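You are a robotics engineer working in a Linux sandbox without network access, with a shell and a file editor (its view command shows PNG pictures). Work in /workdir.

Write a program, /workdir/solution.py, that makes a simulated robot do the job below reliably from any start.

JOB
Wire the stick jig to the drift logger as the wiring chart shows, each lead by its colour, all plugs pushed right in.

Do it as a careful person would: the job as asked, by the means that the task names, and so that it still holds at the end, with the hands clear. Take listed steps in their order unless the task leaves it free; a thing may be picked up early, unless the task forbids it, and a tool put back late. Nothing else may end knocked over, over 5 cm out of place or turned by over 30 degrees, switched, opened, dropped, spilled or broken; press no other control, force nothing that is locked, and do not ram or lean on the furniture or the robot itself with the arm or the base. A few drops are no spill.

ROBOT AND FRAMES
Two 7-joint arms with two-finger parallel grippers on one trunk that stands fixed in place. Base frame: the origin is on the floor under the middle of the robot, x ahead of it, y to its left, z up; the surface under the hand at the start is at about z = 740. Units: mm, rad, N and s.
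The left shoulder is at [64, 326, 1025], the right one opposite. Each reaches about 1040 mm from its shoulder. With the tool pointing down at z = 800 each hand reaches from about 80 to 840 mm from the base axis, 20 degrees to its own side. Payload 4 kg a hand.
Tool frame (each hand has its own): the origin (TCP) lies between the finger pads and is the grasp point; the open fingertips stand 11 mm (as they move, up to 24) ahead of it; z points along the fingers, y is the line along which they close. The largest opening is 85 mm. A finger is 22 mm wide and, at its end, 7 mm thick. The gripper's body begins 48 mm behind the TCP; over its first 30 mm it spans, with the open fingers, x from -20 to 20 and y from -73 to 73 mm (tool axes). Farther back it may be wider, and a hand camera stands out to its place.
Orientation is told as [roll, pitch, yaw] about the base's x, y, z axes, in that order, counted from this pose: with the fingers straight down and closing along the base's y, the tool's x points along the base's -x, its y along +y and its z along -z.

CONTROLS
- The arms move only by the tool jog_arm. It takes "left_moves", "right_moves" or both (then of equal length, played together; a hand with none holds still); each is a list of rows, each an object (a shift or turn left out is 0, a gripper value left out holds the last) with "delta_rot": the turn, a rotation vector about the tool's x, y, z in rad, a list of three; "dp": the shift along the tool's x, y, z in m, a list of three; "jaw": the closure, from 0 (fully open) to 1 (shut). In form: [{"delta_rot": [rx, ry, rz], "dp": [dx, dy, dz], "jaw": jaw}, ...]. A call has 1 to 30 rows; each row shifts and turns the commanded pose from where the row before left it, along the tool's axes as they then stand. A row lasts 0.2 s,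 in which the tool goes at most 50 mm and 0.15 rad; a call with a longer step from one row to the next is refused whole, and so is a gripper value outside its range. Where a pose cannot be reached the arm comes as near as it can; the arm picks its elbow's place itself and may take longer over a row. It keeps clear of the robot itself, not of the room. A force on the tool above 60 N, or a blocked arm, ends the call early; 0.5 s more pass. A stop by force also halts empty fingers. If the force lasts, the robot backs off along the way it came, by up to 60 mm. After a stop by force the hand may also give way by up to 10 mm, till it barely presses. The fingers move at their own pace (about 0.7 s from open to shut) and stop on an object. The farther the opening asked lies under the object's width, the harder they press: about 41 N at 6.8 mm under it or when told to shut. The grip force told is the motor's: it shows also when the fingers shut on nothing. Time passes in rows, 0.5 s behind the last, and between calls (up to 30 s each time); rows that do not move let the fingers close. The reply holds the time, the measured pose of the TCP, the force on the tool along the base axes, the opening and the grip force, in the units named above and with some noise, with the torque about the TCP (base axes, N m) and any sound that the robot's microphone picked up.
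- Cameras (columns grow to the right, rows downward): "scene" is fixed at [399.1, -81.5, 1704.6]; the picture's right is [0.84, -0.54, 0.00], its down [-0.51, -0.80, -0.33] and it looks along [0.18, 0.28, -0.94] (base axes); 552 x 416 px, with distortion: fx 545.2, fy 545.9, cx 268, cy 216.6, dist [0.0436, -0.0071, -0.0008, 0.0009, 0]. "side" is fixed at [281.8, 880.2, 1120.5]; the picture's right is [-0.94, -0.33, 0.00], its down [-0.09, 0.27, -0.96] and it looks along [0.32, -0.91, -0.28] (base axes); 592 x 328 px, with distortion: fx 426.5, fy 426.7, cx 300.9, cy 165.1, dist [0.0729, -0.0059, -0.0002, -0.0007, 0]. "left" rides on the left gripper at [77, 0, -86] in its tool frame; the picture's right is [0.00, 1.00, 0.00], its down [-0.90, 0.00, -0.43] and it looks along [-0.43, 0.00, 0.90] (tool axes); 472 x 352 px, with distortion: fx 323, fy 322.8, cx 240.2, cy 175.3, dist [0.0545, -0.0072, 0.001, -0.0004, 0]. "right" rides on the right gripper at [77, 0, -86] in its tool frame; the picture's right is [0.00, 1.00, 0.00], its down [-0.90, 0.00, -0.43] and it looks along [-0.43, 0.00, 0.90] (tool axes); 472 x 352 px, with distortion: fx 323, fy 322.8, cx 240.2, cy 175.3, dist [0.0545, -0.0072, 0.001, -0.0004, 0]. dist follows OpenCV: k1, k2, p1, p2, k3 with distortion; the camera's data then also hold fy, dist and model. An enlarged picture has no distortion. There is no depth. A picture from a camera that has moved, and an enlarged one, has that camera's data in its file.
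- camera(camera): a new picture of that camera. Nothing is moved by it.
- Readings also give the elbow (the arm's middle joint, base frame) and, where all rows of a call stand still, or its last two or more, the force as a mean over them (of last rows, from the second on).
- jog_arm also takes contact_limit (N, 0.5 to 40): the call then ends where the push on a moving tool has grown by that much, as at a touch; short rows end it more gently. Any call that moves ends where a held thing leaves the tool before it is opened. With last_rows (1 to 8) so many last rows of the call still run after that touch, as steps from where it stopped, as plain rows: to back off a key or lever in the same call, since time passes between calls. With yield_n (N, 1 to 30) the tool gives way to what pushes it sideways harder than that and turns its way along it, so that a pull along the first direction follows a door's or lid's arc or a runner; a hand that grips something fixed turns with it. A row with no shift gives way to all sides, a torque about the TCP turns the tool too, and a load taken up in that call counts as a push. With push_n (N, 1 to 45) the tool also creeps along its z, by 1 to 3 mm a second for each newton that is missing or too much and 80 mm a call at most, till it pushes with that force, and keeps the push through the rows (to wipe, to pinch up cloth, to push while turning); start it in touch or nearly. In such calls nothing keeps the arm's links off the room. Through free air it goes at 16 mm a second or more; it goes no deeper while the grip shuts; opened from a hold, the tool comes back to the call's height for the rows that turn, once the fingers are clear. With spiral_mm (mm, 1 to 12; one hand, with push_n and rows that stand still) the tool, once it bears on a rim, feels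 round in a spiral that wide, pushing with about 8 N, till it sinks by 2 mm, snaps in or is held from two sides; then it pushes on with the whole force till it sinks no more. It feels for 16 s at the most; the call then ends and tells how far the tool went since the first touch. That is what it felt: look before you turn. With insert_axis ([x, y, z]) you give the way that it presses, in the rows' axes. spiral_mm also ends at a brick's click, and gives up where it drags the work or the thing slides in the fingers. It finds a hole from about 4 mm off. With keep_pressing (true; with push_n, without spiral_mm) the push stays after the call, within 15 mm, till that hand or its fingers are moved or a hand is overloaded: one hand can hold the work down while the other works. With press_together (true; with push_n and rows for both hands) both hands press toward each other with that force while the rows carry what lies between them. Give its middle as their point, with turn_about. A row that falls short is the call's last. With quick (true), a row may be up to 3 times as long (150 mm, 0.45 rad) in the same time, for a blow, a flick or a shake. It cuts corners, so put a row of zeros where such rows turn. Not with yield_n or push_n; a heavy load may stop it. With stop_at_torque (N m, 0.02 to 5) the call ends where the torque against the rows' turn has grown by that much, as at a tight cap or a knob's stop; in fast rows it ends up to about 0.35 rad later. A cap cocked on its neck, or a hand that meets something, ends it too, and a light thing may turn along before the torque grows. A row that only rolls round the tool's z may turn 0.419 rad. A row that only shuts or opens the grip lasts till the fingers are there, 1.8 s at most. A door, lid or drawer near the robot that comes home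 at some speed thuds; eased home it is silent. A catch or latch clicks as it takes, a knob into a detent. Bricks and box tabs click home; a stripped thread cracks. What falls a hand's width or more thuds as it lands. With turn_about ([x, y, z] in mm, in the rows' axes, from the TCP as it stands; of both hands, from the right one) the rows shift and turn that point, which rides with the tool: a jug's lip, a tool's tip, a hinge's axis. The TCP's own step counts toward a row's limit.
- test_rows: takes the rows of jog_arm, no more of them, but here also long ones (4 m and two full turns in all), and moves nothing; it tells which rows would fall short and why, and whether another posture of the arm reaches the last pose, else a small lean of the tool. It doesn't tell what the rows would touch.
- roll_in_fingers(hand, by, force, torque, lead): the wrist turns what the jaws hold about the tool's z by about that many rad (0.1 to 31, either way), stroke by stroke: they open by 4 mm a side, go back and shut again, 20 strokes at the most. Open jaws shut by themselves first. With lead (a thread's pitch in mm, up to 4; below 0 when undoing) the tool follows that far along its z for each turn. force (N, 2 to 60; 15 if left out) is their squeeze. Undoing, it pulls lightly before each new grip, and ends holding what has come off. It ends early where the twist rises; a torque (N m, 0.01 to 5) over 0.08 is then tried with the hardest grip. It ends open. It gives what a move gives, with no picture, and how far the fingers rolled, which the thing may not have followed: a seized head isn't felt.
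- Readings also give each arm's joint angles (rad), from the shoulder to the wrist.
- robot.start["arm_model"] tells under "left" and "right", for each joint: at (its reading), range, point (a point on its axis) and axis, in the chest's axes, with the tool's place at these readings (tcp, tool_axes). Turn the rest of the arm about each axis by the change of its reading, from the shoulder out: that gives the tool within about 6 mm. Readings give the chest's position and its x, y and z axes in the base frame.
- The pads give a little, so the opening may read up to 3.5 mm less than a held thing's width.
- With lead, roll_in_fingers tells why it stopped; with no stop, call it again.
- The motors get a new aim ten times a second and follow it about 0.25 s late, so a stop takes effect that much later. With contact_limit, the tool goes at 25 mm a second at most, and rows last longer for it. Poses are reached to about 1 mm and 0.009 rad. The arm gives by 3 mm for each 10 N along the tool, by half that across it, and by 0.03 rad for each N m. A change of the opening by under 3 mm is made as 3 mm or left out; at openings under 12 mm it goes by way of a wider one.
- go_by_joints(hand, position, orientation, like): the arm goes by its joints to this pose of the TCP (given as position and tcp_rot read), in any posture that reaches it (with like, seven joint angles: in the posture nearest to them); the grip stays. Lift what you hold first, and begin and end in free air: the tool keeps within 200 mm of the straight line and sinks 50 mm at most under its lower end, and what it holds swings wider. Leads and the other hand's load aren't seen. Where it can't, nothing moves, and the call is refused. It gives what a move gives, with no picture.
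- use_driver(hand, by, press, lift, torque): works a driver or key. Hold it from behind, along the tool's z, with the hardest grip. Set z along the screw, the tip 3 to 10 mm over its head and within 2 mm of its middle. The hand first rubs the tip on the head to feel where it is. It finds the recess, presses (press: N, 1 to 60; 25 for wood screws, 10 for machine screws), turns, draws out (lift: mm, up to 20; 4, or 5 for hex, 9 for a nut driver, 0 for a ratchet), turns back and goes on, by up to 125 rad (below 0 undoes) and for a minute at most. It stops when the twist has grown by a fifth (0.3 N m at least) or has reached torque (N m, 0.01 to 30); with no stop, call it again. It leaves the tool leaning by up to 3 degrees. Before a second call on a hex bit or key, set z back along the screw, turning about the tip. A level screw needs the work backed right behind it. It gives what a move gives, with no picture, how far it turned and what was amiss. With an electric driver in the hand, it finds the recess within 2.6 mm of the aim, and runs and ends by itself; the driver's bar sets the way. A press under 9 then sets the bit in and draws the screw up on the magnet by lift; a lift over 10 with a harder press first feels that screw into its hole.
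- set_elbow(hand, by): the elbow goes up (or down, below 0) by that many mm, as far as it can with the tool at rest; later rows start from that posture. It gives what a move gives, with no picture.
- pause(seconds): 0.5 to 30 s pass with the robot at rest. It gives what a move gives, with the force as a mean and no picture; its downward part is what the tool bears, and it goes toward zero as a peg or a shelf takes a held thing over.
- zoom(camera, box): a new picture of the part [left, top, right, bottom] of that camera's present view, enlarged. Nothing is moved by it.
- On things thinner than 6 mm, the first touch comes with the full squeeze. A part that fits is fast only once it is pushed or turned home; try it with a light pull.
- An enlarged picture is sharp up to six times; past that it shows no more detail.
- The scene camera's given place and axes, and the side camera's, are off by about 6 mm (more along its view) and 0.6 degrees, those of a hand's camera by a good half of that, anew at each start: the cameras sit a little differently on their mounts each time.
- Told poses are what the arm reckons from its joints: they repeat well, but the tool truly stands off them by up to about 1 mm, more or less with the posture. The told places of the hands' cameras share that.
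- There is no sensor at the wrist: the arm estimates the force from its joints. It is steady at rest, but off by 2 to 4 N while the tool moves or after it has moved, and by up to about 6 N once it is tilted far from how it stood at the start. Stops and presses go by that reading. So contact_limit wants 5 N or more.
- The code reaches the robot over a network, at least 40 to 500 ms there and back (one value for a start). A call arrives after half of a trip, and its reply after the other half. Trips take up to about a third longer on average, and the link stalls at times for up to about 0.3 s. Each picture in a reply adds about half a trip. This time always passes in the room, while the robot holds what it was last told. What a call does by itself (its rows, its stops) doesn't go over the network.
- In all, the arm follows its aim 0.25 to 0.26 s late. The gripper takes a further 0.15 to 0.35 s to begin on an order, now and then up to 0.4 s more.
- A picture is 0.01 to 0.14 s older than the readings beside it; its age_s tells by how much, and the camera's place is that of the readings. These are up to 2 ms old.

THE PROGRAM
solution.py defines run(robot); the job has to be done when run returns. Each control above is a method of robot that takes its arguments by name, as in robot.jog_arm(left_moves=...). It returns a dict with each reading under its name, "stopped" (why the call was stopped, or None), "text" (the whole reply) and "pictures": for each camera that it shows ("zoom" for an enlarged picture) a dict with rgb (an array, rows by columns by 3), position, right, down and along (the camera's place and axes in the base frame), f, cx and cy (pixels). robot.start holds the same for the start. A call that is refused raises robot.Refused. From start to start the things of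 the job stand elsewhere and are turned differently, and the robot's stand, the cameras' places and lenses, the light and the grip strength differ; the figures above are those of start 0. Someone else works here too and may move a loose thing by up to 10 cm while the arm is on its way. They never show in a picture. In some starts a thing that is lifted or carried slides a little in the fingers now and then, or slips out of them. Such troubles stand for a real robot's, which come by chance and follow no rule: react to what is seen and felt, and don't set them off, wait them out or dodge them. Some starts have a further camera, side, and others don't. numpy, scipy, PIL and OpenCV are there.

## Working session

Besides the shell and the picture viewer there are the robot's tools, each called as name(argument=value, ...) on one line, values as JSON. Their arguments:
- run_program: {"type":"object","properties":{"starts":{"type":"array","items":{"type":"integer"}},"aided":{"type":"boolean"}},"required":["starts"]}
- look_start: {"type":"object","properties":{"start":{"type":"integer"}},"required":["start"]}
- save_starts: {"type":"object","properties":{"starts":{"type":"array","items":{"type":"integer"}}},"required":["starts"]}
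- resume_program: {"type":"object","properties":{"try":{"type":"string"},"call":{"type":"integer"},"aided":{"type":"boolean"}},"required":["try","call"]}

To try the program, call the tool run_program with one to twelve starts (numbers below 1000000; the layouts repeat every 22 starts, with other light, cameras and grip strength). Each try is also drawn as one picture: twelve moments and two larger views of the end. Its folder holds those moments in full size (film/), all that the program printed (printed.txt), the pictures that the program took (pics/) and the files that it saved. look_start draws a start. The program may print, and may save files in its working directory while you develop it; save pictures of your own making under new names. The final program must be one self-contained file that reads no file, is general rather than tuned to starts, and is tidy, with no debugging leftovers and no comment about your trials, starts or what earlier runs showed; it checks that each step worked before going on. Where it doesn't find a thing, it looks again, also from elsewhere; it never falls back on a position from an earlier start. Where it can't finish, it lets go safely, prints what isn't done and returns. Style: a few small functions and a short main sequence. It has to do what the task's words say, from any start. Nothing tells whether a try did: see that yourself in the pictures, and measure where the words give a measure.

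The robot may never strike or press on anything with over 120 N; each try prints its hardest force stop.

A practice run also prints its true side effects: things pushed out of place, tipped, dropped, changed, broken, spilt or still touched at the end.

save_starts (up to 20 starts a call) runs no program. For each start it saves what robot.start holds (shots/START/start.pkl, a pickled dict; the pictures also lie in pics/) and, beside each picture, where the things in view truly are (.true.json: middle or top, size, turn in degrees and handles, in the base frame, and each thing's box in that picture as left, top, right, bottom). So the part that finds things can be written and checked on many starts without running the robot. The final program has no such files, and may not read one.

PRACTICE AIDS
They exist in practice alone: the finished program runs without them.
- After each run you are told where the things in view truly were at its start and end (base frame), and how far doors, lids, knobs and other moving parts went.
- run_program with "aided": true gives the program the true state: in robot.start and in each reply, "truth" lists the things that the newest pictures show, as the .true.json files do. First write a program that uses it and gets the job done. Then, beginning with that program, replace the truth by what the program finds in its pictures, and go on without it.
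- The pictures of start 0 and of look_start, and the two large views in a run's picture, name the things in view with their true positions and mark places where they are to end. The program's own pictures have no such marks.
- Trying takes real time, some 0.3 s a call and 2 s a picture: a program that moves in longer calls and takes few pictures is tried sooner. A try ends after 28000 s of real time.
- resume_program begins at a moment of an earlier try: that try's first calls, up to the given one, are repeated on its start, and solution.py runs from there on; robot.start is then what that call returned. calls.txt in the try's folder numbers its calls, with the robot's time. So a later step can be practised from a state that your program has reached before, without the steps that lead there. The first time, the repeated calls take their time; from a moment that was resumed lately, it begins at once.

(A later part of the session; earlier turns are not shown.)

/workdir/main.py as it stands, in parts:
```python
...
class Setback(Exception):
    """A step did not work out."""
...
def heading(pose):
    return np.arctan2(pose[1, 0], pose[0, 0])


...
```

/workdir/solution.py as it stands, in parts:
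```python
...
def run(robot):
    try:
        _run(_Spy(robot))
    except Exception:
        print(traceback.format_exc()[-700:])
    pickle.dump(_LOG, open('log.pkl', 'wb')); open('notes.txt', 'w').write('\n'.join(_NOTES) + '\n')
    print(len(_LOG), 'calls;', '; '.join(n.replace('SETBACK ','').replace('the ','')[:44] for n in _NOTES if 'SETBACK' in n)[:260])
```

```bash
    return np.concatenate([
        edge((near, -0.85 * half, heights[0]), (near, 0.85 * half, heights[0]), (-margin, 0, 0), 8),
        edge((far, -0.85 * half, heights[1]), (far, 0.85 * half, heights[1]), (margin, 0, 0), 8),
        edge((near + 5, half, heights[2]), (far - 5, half, heights[2]), (0, margin, 0), 5),
        edge((near + 5, -half, heights[3]), (far - 5, -half, heights[3]), (0, -margin, 0), 5)])


def jig_outline(eye, margin):
    """The orange box's silhouette as seen from eye (box frame), and the dark plate on its top."""
    seen = eye[0] < 0, eye[0] > BOX_DEPTH, eye[1] > BOX_WIDTH / 2, eye[1] < -BOX_WIDTH / 2
    body = rectangle(2, BOX_DEPTH - 1, BOX_WIDTH / 2 - 0.8, np.where(seen, -SOCKET_HEIGHT, BOX_TOP), margin)
    return np.concatenate([body, rectangle(33, 68, 19.4, [BOX_TOP + 1] * 4, margin)[::2, ::-1]])


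def logger_outline(_, margin):
    """The pale green display on the black box's top."""
    return rectangle(29.2, 66.2, 52.4, [BOX_TOP] * 4, margin)


def find_box(view, name):
    """Pose of the jig or the logger, or None."""
    def score(spots, margin):
        return view.contrast(image, spread(outline(eye, margin), spots, height))

    if name == "jig":
        image, outline = view.colour("orange"), jig_outline
        marks = image
    else:
        image, outline = np.log(view.rgb.mean(2) + 0.06), logger_outline
        red, green, blue = np.moveaxis(np.log(view.rgb + 0.01), -1, 0)
        marks = ((abs(2 * green - red - blue - 0.33) < 0.15) & (view.value > 0.22)).astype(np.float32)
    height, eye = TABLE + SOCKET_HEIGHT, np.array([1.0, 0.0, 1.0])
    spots = lattice(np.arange(540, 780, 6), view.eye[1] + np.arange(-420, 420, 6), np.radians(np.arange(-42, 43, 7)))
    patches = spread(lattice([42, 56], [-44, -30, 30, 44], [BOX_TOP]), spots, height)
    spots = spots[(view.sample(marks, patches) > 0.5).sum(1) >= 6]
    if not len(spots):
        return None
    spot = ranked(score, spots, 5.0)[0][0]
    eye = local(level(spot, height), view.eye)
    spot, quality = climb(score, spot, (1, 1, 0.015), (8.0, 4.0, 2.5))
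    return level(climb(score, spot, (1, 1, 0.015), (1.2,))[0], height) if quality > 0.5 else None


def colours_at_panel(view, panels):
    """The colours of the chart's lines where they meet a panel, from its top row down, or None."""
    lines = {colour: view.colour(colour) > 0.5 for colour in LEADS}
    count, labels, stats, _ = cv2.connectedComponentsWithStats(panels.astype(np.uint8))
    for label in range(1, count):
        if stats[label, cv2.CC_STAT_AREA] > 2000:
            away = cv2.distanceTransform((labels != label).astype(np.uint8), cv2.DIST_L2, 3)
            rows = {colour: np.nonzero(line & (away > 3) & (away < 20))[0] for colour, line in lines.items()}
            if all(len(found) > 25 and np.ptp(found) < 16 for found in rows.values()):
                return sorted(LEADS, key=lambda colour: np.median(rows[colour]) * -view.axes[1, 2])
    return None


def read_chart(view):
    """For each box the colours that belong in its sockets, from left to right, or None."""
    chart = {"jig": colours_at_panel(view, view.colour("orange") > 0.5),
             "logger": colours_at_panel(view, view.value < 0.5 * np.median(view.value))}
    return chart if all(chart.values()) else None


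# ---------------------------------------------------------------- a hand

class Hand:
    def __init__(self, robot, name):
        self.robot, self.name, self.side = robot, name, 1 if name == "left" else -1
        self.outward = self.side * np.pi / 2
        self.reply, self.camera_shift, self.idle_force, self.heard = robot.start, np.zeros(3), np.zeros(3), ""

    def reading(self, key):
        return np.array(self.reply[f"{self.name}_{key}"], float)

    @property
    def pose(self):
        return frame(*self.reading("position"), *self.reading("tcp_rot")) @ DOWN

    def look(self):
        return View(self.robot.camera(camera=self.name)["pictures"][self.name], self.camera_shift)

    def look_between_fingers(self):
        return View(self.robot.zoom(camera=self.name, box=[133, 180, 347, 340])["pictures"]["zoom"], self.camera_shift)

    def look_from(self, goal):
        """A view with open fingers, from as near that pose as the arm comes."""
        self.travel(goal, 40.0, 85)
        return self.look()

    def jog(self, rows, **options):
        """Plays the rows; tells why they were stopped, if they were."""
        for first in range(0, len(rows), 30):
            self.reply = self.robot.jog_arm(**{f"{self.name}_moves": rows[first:first + 30]}, **options)
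            self.heard += str(self.reply.get("heard", ""))
            if self.reply["stopped"]:
                return self.reply["stopped"]
        return None

    def open_to(self, width):
        self.jog([{"jaw": max(0.0, 1 - width / 85)}])
        return self.reading("opening")

    def head_for(self, goal, step=40.0, width=None, **options):
        """Plays the rows that lead straight to a pose."""
        start = self.pose
        turn = Rotation.from_matrix(start[:3, :3].T @ goal[:3, :3]).as_rotvec()
        shift = local(start, goal[:3, 3])
        count = int(max(np.linalg.norm(shift) / step, np.linalg.norm(turn) / 0.13)) + 1
        jaw = {} if width is None else {"jaw": 1 - width / 85}
        rows = [{"dp": (Rotation.from_rotvec(-turn * row / count).apply(shift) / count / 1000).tolist(),
                 "delta_rot": (turn / count).tolist(), **jaw} for row in range(count)]
        return self.jog(rows, **options)

    def travel(self, goal, step, width):
        """The same through what should be free air."""
        stopped = self.head_for(goal, step, width)
        if stopped:
            raise Setback(f"the {self.name} hand was stopped: {stopped}")

    def go(self, goal, step=40.0, width=None, within=6.0):
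        """Travels to a pose and checks that it was reached."""
        for _ in range(3):
            self.travel(goal, step, width)
            distance, angle = apart(self.pose, goal)
            if distance < within and angle < 0.02 + within / 200:
                return
        if distance > within + 2 or angle > 0.06:
            raise Setback(f"the {self.name} hand cannot reach {goal[:3, 3].round()}")

    def nudge(self, shift, step=4.0, **options):
        """Shifts the aim along the base axes, also while the hand bears on something."""
        count = int(np.linalg.norm(shift) / step) + 1
        return self.jog([{"dp": (shift @ self.pose[:3, :3] / count / 1000).tolist()}] * count, **options)

    def tare(self):
        self.idle_force, self.heard = self.reading("force"), ""

    def bear(self, force, until=None):
        """Shifts the aim, by 22 mm at most, till the hand pushes with that force or that sound is heard."""
        moved = np.zeros(3)
        for _ in range(10):
            missing = force + self.reading("force") - self.idle_force
            moved += GIVE * missing
            done = np.linalg.norm(missing) < 3 or (until and until in self.heard)
            if done or np.linalg.norm(moved) > 22 or self.nudge(GIVE * missing):
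                return

    def rise(self, height):
        if self.pose[2, 3] < TABLE + height - 3:
            self.head_for(frame(z=TABLE + height - self.pose[2, 3]) @ self.pose, 25)

    def let_go(self):
        self.open_to(max(22, self.reading("opening")))
        self.rise(170)

    def park(self):
        """Goes aside and, where it can, into the easy posture."""
        position = [420, 50 + 340 * self.side, TABLE + 260]
        aside = frame(*position, yaw=self.outward) @ DOWN
        if apart(self.pose, aside)[0] < 5:
            return
        self.rise(170)
        self.head_for(aside)
        with suppress(self.robot.Refused):
            self.reply = self.robot.go_by_joints(hand=self.name, position=position, like=EASY_POSTURE,
                                                 orientation=[0, 0, self.outward])


# ---------------------------------------------------------------- finding things on the bench

class Bench:
    """What is known of the chart and the boxes, and which sockets (box, number) have their plug."""

    def __init__(self):
        self.chart, self.boxes, self.filled, self.slid_back = {}, {}, set(), set()

    def update(self, view, name, doubt=0.0):
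        """Looks for a box in a view and tells whether it was seen. A shift smaller than doubt is not believed."""
        seen = find_box(view, name)
        if seen is not None:
            distance, angle = apart(seen, self.boxes.get(name, np.eye(4)))
            if max(distance, angle * BOX_WIDTH / 2) > doubt:
                self.boxes[name] = seen
        return seen is not None

    @property
    def middle(self):
        return np.mean([box[1, 3] for box in self.boxes.values()])

    def socket(self, name, number):
        return self.boxes[name] @ frame(y=(1.5 - number) * SOCKET_PITCH)

    def unfilled(self):
        return [f"{name} socket {number + 1}" for name in BOXES for number in range(4)
                if (name, number) not in self.filled]

    def overstretch(self, colour, plug):
        """By how much a loose plug lies too far for its cable to be slack, once the other end is in the jig."""
        slot = "jig", self.chart["jig"].index(colour)
        span = np.linalg.norm(place(self.socket(*slot), (-37, 0, 0)) - place(plug, (-37, 0, 0)))
        return max(0, span - SLACK_SPAN) if slot in self.filled else 0

    def clearance(self, points):
        """Least distance of the points from the boxes and the plugs in them."""
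        size = np.array([BOX_DEPTH, BOX_WIDTH, BOX_HEIGHT])
        solids = [(box @ frame(BOX_DEPTH / 2, z=BOX_TOP - BOX_HEIGHT / 2), size / 2) for box in self.boxes.values()]
        solids += [(self.socket(*slot) @ frame(-22), (22, PLUG_RADIUS, PLUG_RADIUS)) for slot in self.filled]
        return min(np.linalg.norm(np.maximum(abs(local(pose, points)) - half, 0), axis=-1).min()
                   for pose, half in solids)

    def is_plugged(self, view, plug):
        """Whether a plug seen in the view is one that sits in a socket."""
        middle = view.pixels(place(plug, (-13, 0, 0)))
        return any(np.linalg.norm(view.pixels(place(self.socket(*slot), (-15, 0, 0))) - middle) < 18
                   for slot in self.filled)


def calibrate(hand):
    """Measures how the hand's camera sits, with the bare table behind the fingers."""
    hand.park()
    for ahead in (365, 320):
        hand.go(frame(ahead, 35 + 265 * hand.side, TABLE + 70, yaw=hand.outward) @ DOWN, width=85)
        shift = camera_shift(hand.look(), hand.pose, hand.reading("opening"))
        if shift is not None:
            hand.camera_shift = shift
            break
    hand.park()


def study_chart(hand):
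    for across in (80, 180, -20):
        chart = read_chart(hand.look_from(frame(560, across, TABLE + 280, pitch=-1.0) @ DOWN))
        if chart:
            return chart
    raise Setback("the wiring chart was not found")


def locate_boxes(hand, bench):
    missing = set(BOXES)
    for ahead, across in itertools.product((540, 460), (70, 180, -40)):
        view = hand.look_from(frame(ahead, across, TABLE + 280, pitch=-0.3) @ DOWN)
        missing = {name for name in missing if not bench.update(view, name)}
        if not missing:
            return
    raise Setback(f"the {missing.pop()} was not found")


def overview(hand, ahead, across):
    return hand.look_from(frame(ahead, across, TABLE + 240, pitch=0.1, yaw=hand.outward) @ DOWN)


def loose_plugs(view, bench, colour):
    """Sightings (quality, pose) of the lead's loose plugs, the best first."""
    seen = [(quality, plug) for quality, plug in find_plugs(view, colour)
            if quality > LIKELY and not bench.is_plugged(view, plug) and bench.overstretch(colour, plug) < 80]
    return sorted(seen, key=lambda sighting: -sighting[0])


def search_plug(hand, other, bench, colour, name):
    """The plug of a lead that is to go into that box, seen from high up. The other hand makes room if need be."""
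    middle, seen = bench.middle, []
    for ahead, outward in ((580, 150), (580, 280), (580, 20), (440, 150), (440, 280), (440, 20), (580, -110)):
        view = overview(hand, ahead, middle + hand.side * outward)
        bench.update(view, name, doubt=6)
        seen += [(quality, plug) for quality, plug in loose_plugs(view, bench, colour)
                 if name == "logger" or plug[1, 3] > middle - 60]
        clear = [plug for quality, plug in seen if quality > CLEAR]
        plug = max(clear, key=lambda pose: pose[1, 3] * hand.side, default=None)
        if plug is None or (plug[1, 3] - middle) * hand.side < 20:
            other.park()
        if plug is not None:
            return plug
    if not seen:
        raise Setback(f"the {colour} plug was not found")
    return max(seen, key=lambda sighting: sighting[0])[1]


def inspect_plug(hand, bench, colour, plug):
    """Brings the camera close over the plug; gives its pose and that view."""
    for slant in (0, 0, -1.0, 0.8):
        turn = (hand.side * heading(plug) + np.pi / 2) % (2 * np.pi) - np.pi / 2
        over = frame(*place(plug, (-18, 0, 125)), yaw=np.clip(turn + slant, 0, 3.4) * hand.side) @ DOWN
        hand.go(over, width=40, within=15)
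        view = hand.look()
        seen = loose_plugs(view, bench, colour)
        near = [pose for _, pose in seen if apart(pose, plug)[0] < 30]
        if near:
            return near[0], view
        plug = next((pose for quality, pose in seen if quality > CLEAR), plug)
    raise Setback(f"the {colour} plug is no longer where it was seen")


def plug_gaps(hand, bench, name):
    """Seen from above, how far the plug in each socket stands off the box; None where the right one is lacking."""
    for _ in range(2):
        box, gaps = bench.boxes[name], []
        view = hand.look_from(box @ frame(-12, -5 * hand.side, 140, yaw=hand.outward) @ DOWN)
        if not bench.update(view, name):
            locate_boxes(hand, bench)
        if apart(box, bench.boxes[name])[0] < 20:
            break
    for number, colour in enumerate(bench.chart[name]):
        socket, image = bench.socket(name, number), view.lead(colour)
        guess = np.array([*socket[:2, 3], heading(socket)])
        plug, pairs = fit_plug(view, image, guess, socket[2, 3], (5.0, 3.0, 1.5, 0.8))
        x, y, _ = local(socket, plug[:3, 3])
        gaps.append(-x if view.contrast(image, pairs) > 0.42 and abs(y) < 5 and -x < PIN - 2 else None)
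    return gaps


# ---------------------------------------------------------------- taking a plug

def finger_outline(opening):
    """Points on the outside of the fingers and their links, in the tool's frame."""
    back = np.arange(-FINGERTIP, 100, 4)
    knots = (-24, -17, -13, 13, 18, 64, 82, 100)
    wide = np.interp(back, knots, (13, 13, 20, 22, 38, 63, 52, 38)) + (opening - 12) / 2
    deep = np.interp(back, knots, (11, 11, 11, 11, 14, 18, 20, 20))
    return np.concatenate([np.c_[x * deep, y * wide, -back] for x in (-1, 0, 1) for y in (-1, 1)])


def beside(pose, along, inner, outer):
    """Points on the table to both sides of a lying plug or cable."""
    across = np.arange(inner, outer + 0.1)
    points = place(pose, lattice(np.arange(*along, 1.5), np.r_[across, -across], [0]))
    return points * (1, 1, 0) + (TABLE + CABLE_RADIUS) * UP


def within_reach(hand, pose):
    return not -1.9 < hand.side * heading(pose) < -0.15


def firm_grasp(hand, view, bench, plug):
    """The grasp by which a plug can be pushed in, if there is room for it."""
    leads, tool = view.leads(), plug @ FIRM_GRIP
    for opening in (24, 19):
        free = not (view.sample(leads, beside(plug, (-35, 1), 9.5, opening / 2 + 8)) > 0.5).any()
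        if free and within_reach(hand, plug) and bench.clearance(place(tool, finger_outline(opening))) > 3:
            return Grasp(tool, opening, 2 * PLUG_RADIUS)
    return None


def makeshift_grasps(hand, view, bench, colour, plug):
    """Grasps that will do to move a plug out of a tight place, the better ones first."""
    leads, others, rated = view.leads(), view.leads(colour), []
    bodies = [(plug @ frame(along), PLUG_RADIUS) for along in (-13, -20, -6)]
    cables = [(pose, CABLE_RADIUS) for pose in trace_cable(view, colour, plug)[1:]]
    styles = [(body, lean, 0.0) for lean in np.radians([0, 8, -8, 14, -14, 20, -20]) for body in bodies]
    styles += [(cable, 0.0, 0.0) for cable in cables] + [(body, 0.0, 4.0) for body in bodies]
    for (pose, radius), lean, lift in styles:
        pose, opening = pose if within_reach(hand, pose) else pose @ frame(yaw=np.pi), 2 * radius + 9
        reach = (radius - 0.4 - lift - (radius + 7) * abs(np.sin(lean))) / np.cos(lean)
        tool = pose @ frame(roll=lean) @ frame(z=FINGERTIP - reach) @ DOWN
        ground = beside(pose, (-12, 12.1), radius + 3.5, opening / 2 + 8)
        taken = view.thick(others, ground) if lift else view.sample(leads, ground) > 0.5
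        if bench.clearance(place(tool, finger_outline(opening))) > 3:
            rated.append((taken.sum(), Grasp(tool, opening, 2 * radius)))
    return [grasp for _, grasp in sorted(rated, key=lambda entry: entry[0])]


def close_on(hand, grasp):
    """Comes down along the fingers and shuts them; checks by the opening what they hold."""
    hand.go(grasp.tool @ frame(z=-75), width=grasp.opening)
    hand.go(grasp.tool @ frame(z=-30), 15, within=2)
    hand.head_for(grasp.tool, 4, contact_limit=8)
    if apart(hand.pose, grasp.tool)[0] > 3:
        raise Setback("something is in the way of the fingers")
    if not -3.5 < hand.open_to(0) - grasp.width < 1.5:
        raise Setback(f"the fingers shut to {hand.reading('opening')} mm")


def lift_out(hand, box):
    """Lifts what the hand has taken. A cable that may lie pinched under the box's corner is drawn out
    slantwise, high enough to pass over the things beside the mat."""
    x, y, _ = local(box @ frame(y=hand.side * BOX_WIDTH / 2), hand.pose[:3, 3]) * (1, hand.side, 1)
    if y > 0 and -x < min(50, 0.55 * y):
        reach = np.hypot(x, y) + 30
        shift = box[:3, :3] @ (-0.6 * reach - x, hand.side * (0.8 * reach - y), 10)
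        hand.go(hand.pose @ frame(z=-np.clip(0.4 * y, 16, 55)), 10)
        hand.go(frame(*shift) @ hand.pose, 12)
    else:
        hand.go(hand.pose @ frame(z=-16), 10)


def lay_down(hand, tool, opening):
    """Carries what the hand holds to that place at its present height, lowers it and lets go."""
    hand.go(frame(z=max(16, hand.pose[2, 3] - tool[2, 3])) @ tool, 12)
    hand.head_for(frame(z=2) @ tool, 4, contact_limit=8)
    hand.open_to(opening)
    hand.head_for(hand.pose @ frame(z=-70), 20)


def free_spot(hand, view, bench, colour, plug):
    """A pose on the mat, near the plug's and with room round it, rather toward the lead's middle than away from it."""
    def cost(spot):
        x, y, _ = spot[:3, 3] - plug[:3, 3]
        crowd = np.nan_to_num(view.sample(others, beside(spot, (-45, 10), 0, 25)), nan=0.1).mean()
        tight = max(0, 12 - bench.clearance(place(spot @ FIRM_GRIP, finger_outline(24))))
        tight += max(0, 20 - bench.clearance((spot[:3, 3] + plug[:3, 3]) / 2 + 28 * UP))
        astray = max(0, *(local(box, spot[:3, 3])[0] + 50 for box in bench.boxes.values()))
        astray += max(0, abs(spot[1, 3] - bench.middle) - MAT_WIDTH / 2)
        way = np.hypot(x, y) + max(0, y * hand.side)
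        return 2500 * crowd + 20 * tight + 3 * astray + 8 * bench.overstretch(colour, spot) + way

    others = view.leads(colour)
    turn = hand.outward + np.clip((heading(plug) - hand.outward + np.pi) % (2 * np.pi) - np.pi, -0.4, 0.4)
    shifts = lattice(np.arange(-150, 61, 4), hand.side * np.arange(-80, 41, 10), [0])
    return min((frame(*(plug[:3, 3] + shift), yaw=turn) for shift in shifts), key=cost)


def slide_back(hand, bench, name, number):
    """Slides the box back from a plug that lies too close before it. Behind the box there is room for that once."""
    if name in bench.slid_back:
        raise Setback("there is no room for the fingers")
    box, across = bench.boxes[name], hand.side * max(15, hand.side * (1.5 - number) * SOCKET_PITCH)
    tool = box @ frame(-15, across, -15, pitch=-0.2) @ frame(z=FINGERTIP) @ DOWN
    hand.go(tool @ frame(z=-80), width=0)
    hand.go(tool @ frame(z=-25), 15, within=2)
    if hand.head_for(tool, 4, contact_limit=8):
        raise Setback("something is in the way of the fingers")
    bench.slid_back.add(name)
    hand.nudge(21 * box[:3, 0], 2, contact_limit=20)
    hand.go(tool @ frame(z=-80), 15)


def move_clear(hand, view, bench, name, colour, plug, attempt):
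    """Moves a plug to where it can be taken firmly, or makes room to do so."""
    grasps = makeshift_grasps(hand, view, bench, colour, plug)
    if not grasps:
        slide_back(hand, bench, name, bench.chart[name].index(colour))
        return
    grasp, spot = grasps[attempt % len(grasps)], free_spot(hand, view, bench, colour, plug)
    close_on(hand, grasp)
    lift_out(hand, bench.boxes[name])
    lay_down(hand, spot @ np.linalg.inv(plug) @ grasp.tool, grasp.opening)


def fetch_forward(hand, bench, name):
    """Brings plugs that lie beside a box to its front: pulled from the other end, their cable would drag it along."""
    box = bench.boxes[name]
    for attempt in range(4):
        view = overview(hand, 590, box[1, 3] + 140 * hand.side)
        astray = [(colour, plug) for colour in LEADS for quality, plug in loose_plugs(view, bench, colour)
                  if quality > CLEAR and local(box, plug[:3, 3])[0] > 0]
        if not astray:
            break
        colour, plug = astray[0]
        try:
            plug, view = inspect_plug(hand, bench, colour, plug)
            move_clear(hand, view, bench, name, colour, plug, attempt)
        except Setback:
            hand.let_go()
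    hand.park()


# ---------------------------------------------------------------- holding a box down

def pressing_pose(hand, box, across, lean=0.73):
    """The shut fingers' edge on the front of the box's top, the hand leaning well out of the other's way."""
    slant = frame(yaw=np.radians(-55) * hand.side) @ frame(pitch=-lean) @ frame(yaw=-hand.outward)
    return box @ frame(20, across, BOX_TOP) @ slant @ DOWN @ frame(0, 7 * hand.side, -FINGERTIP)


def pressing_way(hand):
    """Down and a little toward the shoulder: the arm gives that way, so the box is pressed and not shoved."""
    toward = (np.array([64, 328 * hand.side, 0]) - hand.pose[:3, 3]) * (1, 1, 0)
    way = 0.33 * toward / np.linalg.norm(toward) - UP
    return way / np.linalg.norm(way)


def stand_by(hand, bench, name):
    goal = frame(-100, 0, 140) @ pressing_pose(hand, bench.boxes[name], 280 * hand.side, 0.35)
    if apart(hand.pose, goal)[0] > 30:
        hand.go(goal, width=0, within=20)


def hold_down(hand, bench, name, number):
    """Presses on the box about in line with the socket."""
    stand_by(hand, bench, name)
    hand.go(frame(15, 0, 100) @ pressing_pose(hand, bench.boxes[name], 60 * hand.side))
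    if not bench.update(hand.look(), name, doubt=5):
        raise Setback(f"the {name} is no longer where it was seen")
    pose = pressing_pose(hand, bench.socket(name, number), hand.side * SOCKET_PITCH / 2)
    hand.go(frame(z=60) @ pose)
    hand.go(frame(z=4) @ pose, 15)
    way = pressing_way(hand) @ pose[:3, :3]
    stopped = hand.jog([{}] * 6, push_n=HOLD_FORCE, keep_pressing=True, insert_axis=way.tolist())
    if stopped or abs(hand.pose[2, 3] - pose[2, 3]) > 6:
        raise Setback(f"the {name} could not be held down")


def let_box_go(hand, bench, name):
    if hand.pose[2, 3] < TABLE + BOX_HEIGHT + 30:
        hand.nudge(-60 * pressing_way(hand), 8)
    hand.rise(BOX_HEIGHT + 90)
    stand_by(hand, bench, name)


# ---------------------------------------------------------------- plugging in

def leaning(hand, socket, depth, lean=0.73):
    """The tool's pose with the held plug's front that deep in the socket, leaning away from the other hand."""
    return socket @ frame(depth, roll=-lean * hand.side) @ FIRM_GRIP


def pin_depth(hand, socket):
    return PIN + local(socket, (hand.pose @ np.linalg.inv(FIRM_GRIP))[:3, 3])[0]


def enter(hand, socket):
    """Lines the pin up with the socket and leads it in; gives the socket's pose, bettered by a close look."""
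    hand.go(leaning(hand, socket, -PIN - 8), 10, within=1.5)
    ring = find_socket(hand.look_between_fingers(), socket)
    if hand.reading("opening") < 9:
        raise Setback("the plug slid in the fingers")
    if ring is not None:
        socket = frame(*(ring - socket)[:3, 3] / 2) @ socket
    hand.go(leaning(hand, socket, -PIN - 5), 4, within=1.2)
    hand.tare()
    hand.nudge(13.5 * socket[:3, 0], 1.5, contact_limit=9)
    for width in (4, 7):
        if pin_depth(hand, socket) < ENTERED:
            hand.jog([{}] * 3, push_n=10, spiral_mm=width, insert_axis=(socket[:3, 0] @ hand.pose[:3, :3]).tolist())
    return socket


def push_home(hand, socket):
    """Pushes the plug in and lets go of it; tells whether it snapped home. A plug that binds is gripped anew."""
    for extra in (0, 3, 8):
        if extra:
            hand.open_to(17)
            hand.nudge(3 * hand.pose[:3, 2] - 2 * socket[:3, 0])
            hand.open_to(0)
        hand.bear((PUSH_FORCE + extra) * socket[:3, 0], until="snap")
        hand.bear(np.zeros(3))
        if "snap" in hand.heard:
            break
        if not extra and pin_depth(hand, socket) < ENTERED:
            raise Setback("the pin missed the socket")
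    hand.open_to(22)
    hand.head_for(hand.pose @ frame(z=-70), 15)
    return "snap" in hand.heard


def plug_in(worker, holder, bench, name, number, plug, view, grasp):
    """Brings a loose plug into its socket and tells whether it snapped home. Failing that, it lays the plug down."""
    close_on(worker, grasp)
    try:
        lift_out(worker, bench.boxes[name])
        worker.go(frame(z=TABLE + 85 - worker.pose[2, 3]) @ worker.pose, 15)
        worker.go(frame(z=35) @ leaning(worker, bench.socket(name, number), -70, 0.3), 20)
        hold_down(holder, bench, name, number)
        worker.go(frame(z=10) @ leaning(worker, bench.socket(name, number), -35), 15)
        snapped = push_home(worker, enter(worker, bench.socket(name, number)))
    except Setback:
        if worker.pose[2, 3] < TABLE + 60:
            worker.nudge(-30 * bench.boxes[name][:3, 0])
        let_box_go(holder, bench, name)
        if worker.reading("opening") > PLUG_RADIUS:
            worker.rise(85)
            spot = free_spot(worker, view, bench, bench.chart[name][number], plug)
            lay_down(worker, spot @ FIRM_GRIP, grasp.opening)
        raise
    let_box_go(holder, bench, name)
    return snapped


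def push_again(worker, holder, bench, name, number, short):
    """Takes hold of a plug that sits short in its socket and pushes it right in."""
    try:
        worker.go(frame(-40, 0, 90) @ leaning(worker, bench.socket(name, number), -short, 0.3), width=20)
        worker.tare()
        hold_down(holder, bench, name, number)
        socket = bench.socket(name, number)
        close_on(worker, Grasp(leaning(worker, socket, -short) @ frame(z=3), 20, 2 * PLUG_RADIUS))
        return push_home(worker, socket)
    finally:
        let_box_go(holder, bench, name)


def connect(worker, holder, bench, name, number, short):
    """Works on one socket till its plug is right in; short is the gap of a plug that already sits in it."""
    colour, trouble = bench.chart[name][number], "it does not go home"
    for attempt in range(12):
        snapped = False
        try:
            if short is None:
                plug, view = inspect_plug(worker, bench, colour, search_plug(worker, holder, bench, colour, name))
                grasp = firm_grasp(worker, view, bench, plug)
                if grasp is None:
                    move_clear(worker, view, bench, name, colour, plug, attempt)
                else:
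                    snapped = plug_in(worker, holder, bench, name, number, plug, view, grasp)
            else:
                snapped = push_again(worker, holder, bench, name, number, short)
        except Setback as setback:
            trouble = setback
            worker.let_go()
        short = plug_gaps(worker, bench, name)[number]
        if short is not None and short < (SEATED if snapped else SEATED / 2):
            bench.filled.add((name, number))
            return
    raise Setback(f"the {colour} plug is not right in the {name} ({trouble})")


def wire_box(worker, holder, bench, name):
    """Fills the sockets that lack their plug, from the holder's side on; tells whether there were none."""
    gaps = plug_gaps(worker, bench, name)
    lacking = [number for number in range(4)[::-worker.side] if gaps[number] is None or gaps[number] > SEATED]
    bench.filled |= {(name, number) for number in range(4)}
    bench.filled -= {(name, number) for number in lacking}
    for number in lacking:
        connect(worker, holder, bench, name, number, gaps[number])
    holder.park()
    worker.park()
    return not lacking


def wire_both_boxes(left, right, bench):
    """Goes over both boxes till a fresh look shows nothing amiss at either."""
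    for _ in range(4):
        if all([wire_box(left, right, bench, "jig"), wire_box(right, left, bench, "logger")]):
            return
    raise Setback("the plugs do not stay in their sockets")


def run(robot):
    left, right, bench = Hand(robot, "left"), Hand(robot, "right"), Bench()
    try:
        calibrate(right)
        calibrate(left)
        bench.chart = study_chart(left)
        locate_boxes(left, bench)
        left.park()
        fetch_forward(right, bench, "logger")
        wire_both_boxes(left, right, bench)
        print("All four leads are wired as the chart shows.")
    except (Setback, robot.Refused) as setback:
        print(f"Not done: {setback}. Still to be wired: {', '.join(bench.unfilled()) or 'unknown'}.")
        for hand in (left, right):
            hand.let_go()
            hand.park()
E
python3 - <<'E'
s=open('/workdir/main.py').read()
s=s.replace("from collections import namedtuple\n","from collections import namedtuple\nfrom contextlib import suppress\n")
# keep the tare where it was: just before the fingers come down
s=s.replace("""    hand.go(grasp.tool @ frame(z=-30), 15, within=2)
    hand.head_for(grasp.tool, 4, contact_limit=8)
""","""    hand.go(grasp.tool @ frame(z=-30), 15, within=2)
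    hand.tare()
    hand.head_for(grasp.tool, 4, contact_limit=8)
""").replace("""width=20)
        worker.tare()
""","""width=20)
""")
open('/workdir/main.py','w').write(s)
print(len(s.split('\n')),[ (i+1,len(l)) for i,l in enumerate(s.split('\n')) if len(l)>120])
E
python3 -m pyflakes main.py 2>&1 | head; python3 -c "import main"
```

```text
892 []
python3.13: No module named pyflakes
```

```bash
cd /workdir && cat > replay.py <<'E'
import sys,glob,pickle,numpy as np,json
def load(src):
    g={'note':lambda *a:0}; exec(src,g); return g
class Refused(Exception): pass
class Fake:
    Refused=Refused
    def __init__(s,L,start): s.L=L; s.i=0; s.calls=[]; s.start=start
    def __getattr__(s,name):
        def call(**k):
            n,a,r=s.L[s.i]; s.i+=1
            assert n==name,(s.i,n,name)
            s.calls.append((name,k)); return r
        return call
def flat(x):
    if isinstance(x,dict): return [v for k in sorted(x) for v in flat(x[k])]
    if isinstance(x,(list,tuple)): return [v for y in x for v in flat(y)]
    return [float(x)] if not isinstance(x,str) else []
old=''.join(open(f).read() for f in sorted(glob.glob('src_026/[a-y]_*.py')))
for run in sys.argv[1:]:
    L=pickle.load(open(f'runs/{run}/log.pkl','rb')); s=int(run.split('start')[1])%22
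    st=pickle.load(open(f'shots/{s}/start.pkl','rb'))
    out=[]
    for src in(old,open('main.py').read()):
        f=Fake(L,st); load(src)['run'](f); out.append(f.calls)
    d=max(np.abs(np.array(flat(a[1]))-flat(b[1])).max(initial=0) for a,b in zip(*out))
    print(run,len(L),len(out[0]),len(out[1]),'max diff',d)
E
for r in 026_start193 026_start136 026_start112 026_start130; do python3 replay.py $r > tmp/rp_$r.txt 2>&1 & done; wait; tail -n 4 tmp/rp_*.txt
cat > devwrap.py <<'E'


import pickle, traceback
_LOG, _NOTES = [], []
np.set_printoptions(precision=1, suppress=True, linewidth=200)
def note(*a):
    _NOTES.append('%3d ' % len(_LOG) + ' '.join('%.2f' % x if isinstance(x, (float, np.floating)) else str(x) for x in a))
def _short(v):
    if isinstance(v, np.ndarray) and v.shape == (4, 4): return np.r_[v[:3, 3], np.degrees(heading(v))]
    if isinstance(v, Grasp): return 'G', _short(v.tool), v.opening, v.width
    if isinstance(v, (tuple, list)): return [_short(x) for x in v[:4] if not isinstance(x, View)]
    if isinstance(v, (float, np.floating)): return round(float(v), 2)
    return v
def _trace(name):
    f = globals()[name]
    def g(*a, **k):
        r = f(*a, **k)
        note(name, *[x for x in a if isinstance(x, (str, int))], _short(r))
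        return r
    globals()[name] = g
for _n in 'camera_shift find_box find_socket search_plug inspect_plug firm_grasp free_spot slide_back move_clear push_home plug_gaps pin_depth push_again'.split():
    _trace(_n)
Setback.__init__ = lambda s, *a: (note('SETBACK', *a), Exception.__init__(s, *a))[1]
class _Spy:
    def __init__(s, robot): s._r = robot; s.start = robot.start; s.Refused = robot.Refused
    def __getattr__(s, name):
        def call(**k):
            r = getattr(s._r, name)(**k)
            _LOG.append((name, {a: (len(b) if 'moves' in a else b) for a, b in k.items()}, dict(r)))
            if r.get('stopped'): note('stopped', r['stopped'][:90])
            return r
        return call
_run = run
def run(robot):
    try:
        _run(_Spy(robot))
    except Exception:
        print(traceback.format_exc()[-700:])
    pickle.dump(_LOG, open('log.pkl', 'wb')); open('notes.txt', 'w').write('\n'.join(_NOTES) + '\n')
    print(len(_LOG), 'calls;', '; '.join(n.replace('SETBACK ','').replace('the ','')[:44] for n in _NOTES if 'SETBACK' in n)[:260])
E
cat > mk.sh <<'E'
cd /workdir; if [ "$1" = dev ]; then cat main.py devwrap.py > solution.py; else cp main.py solution.py; fi; python3 -c "import solution"
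E
sh mk.sh dev && sh mk.sh && cmp main.py solution.py
```

```text
==> tmp/rp_026_start112.txt <==
All four leads are wired as the chart shows.
All four leads are wired as the chart shows.
026_start112 353 353 353 max diff 0.0

==> tmp/rp_026_start130.txt <==
All four leads are wired as the chart shows.
All four leads are wired as the chart shows.
026_start130 386 386 386 max diff 0.0

==> tmp/rp_026_start136.txt <==
All four leads are wired as the chart shows.
All four leads are wired as the chart shows.
026_start136 363 363 363 max diff 0.0

==> tmp/rp_026_start193.txt <==
All four leads are wired as the chart shows.
All four leads are wired as the chart shows.
026_start193 370 370 370 max diff 0.0
```

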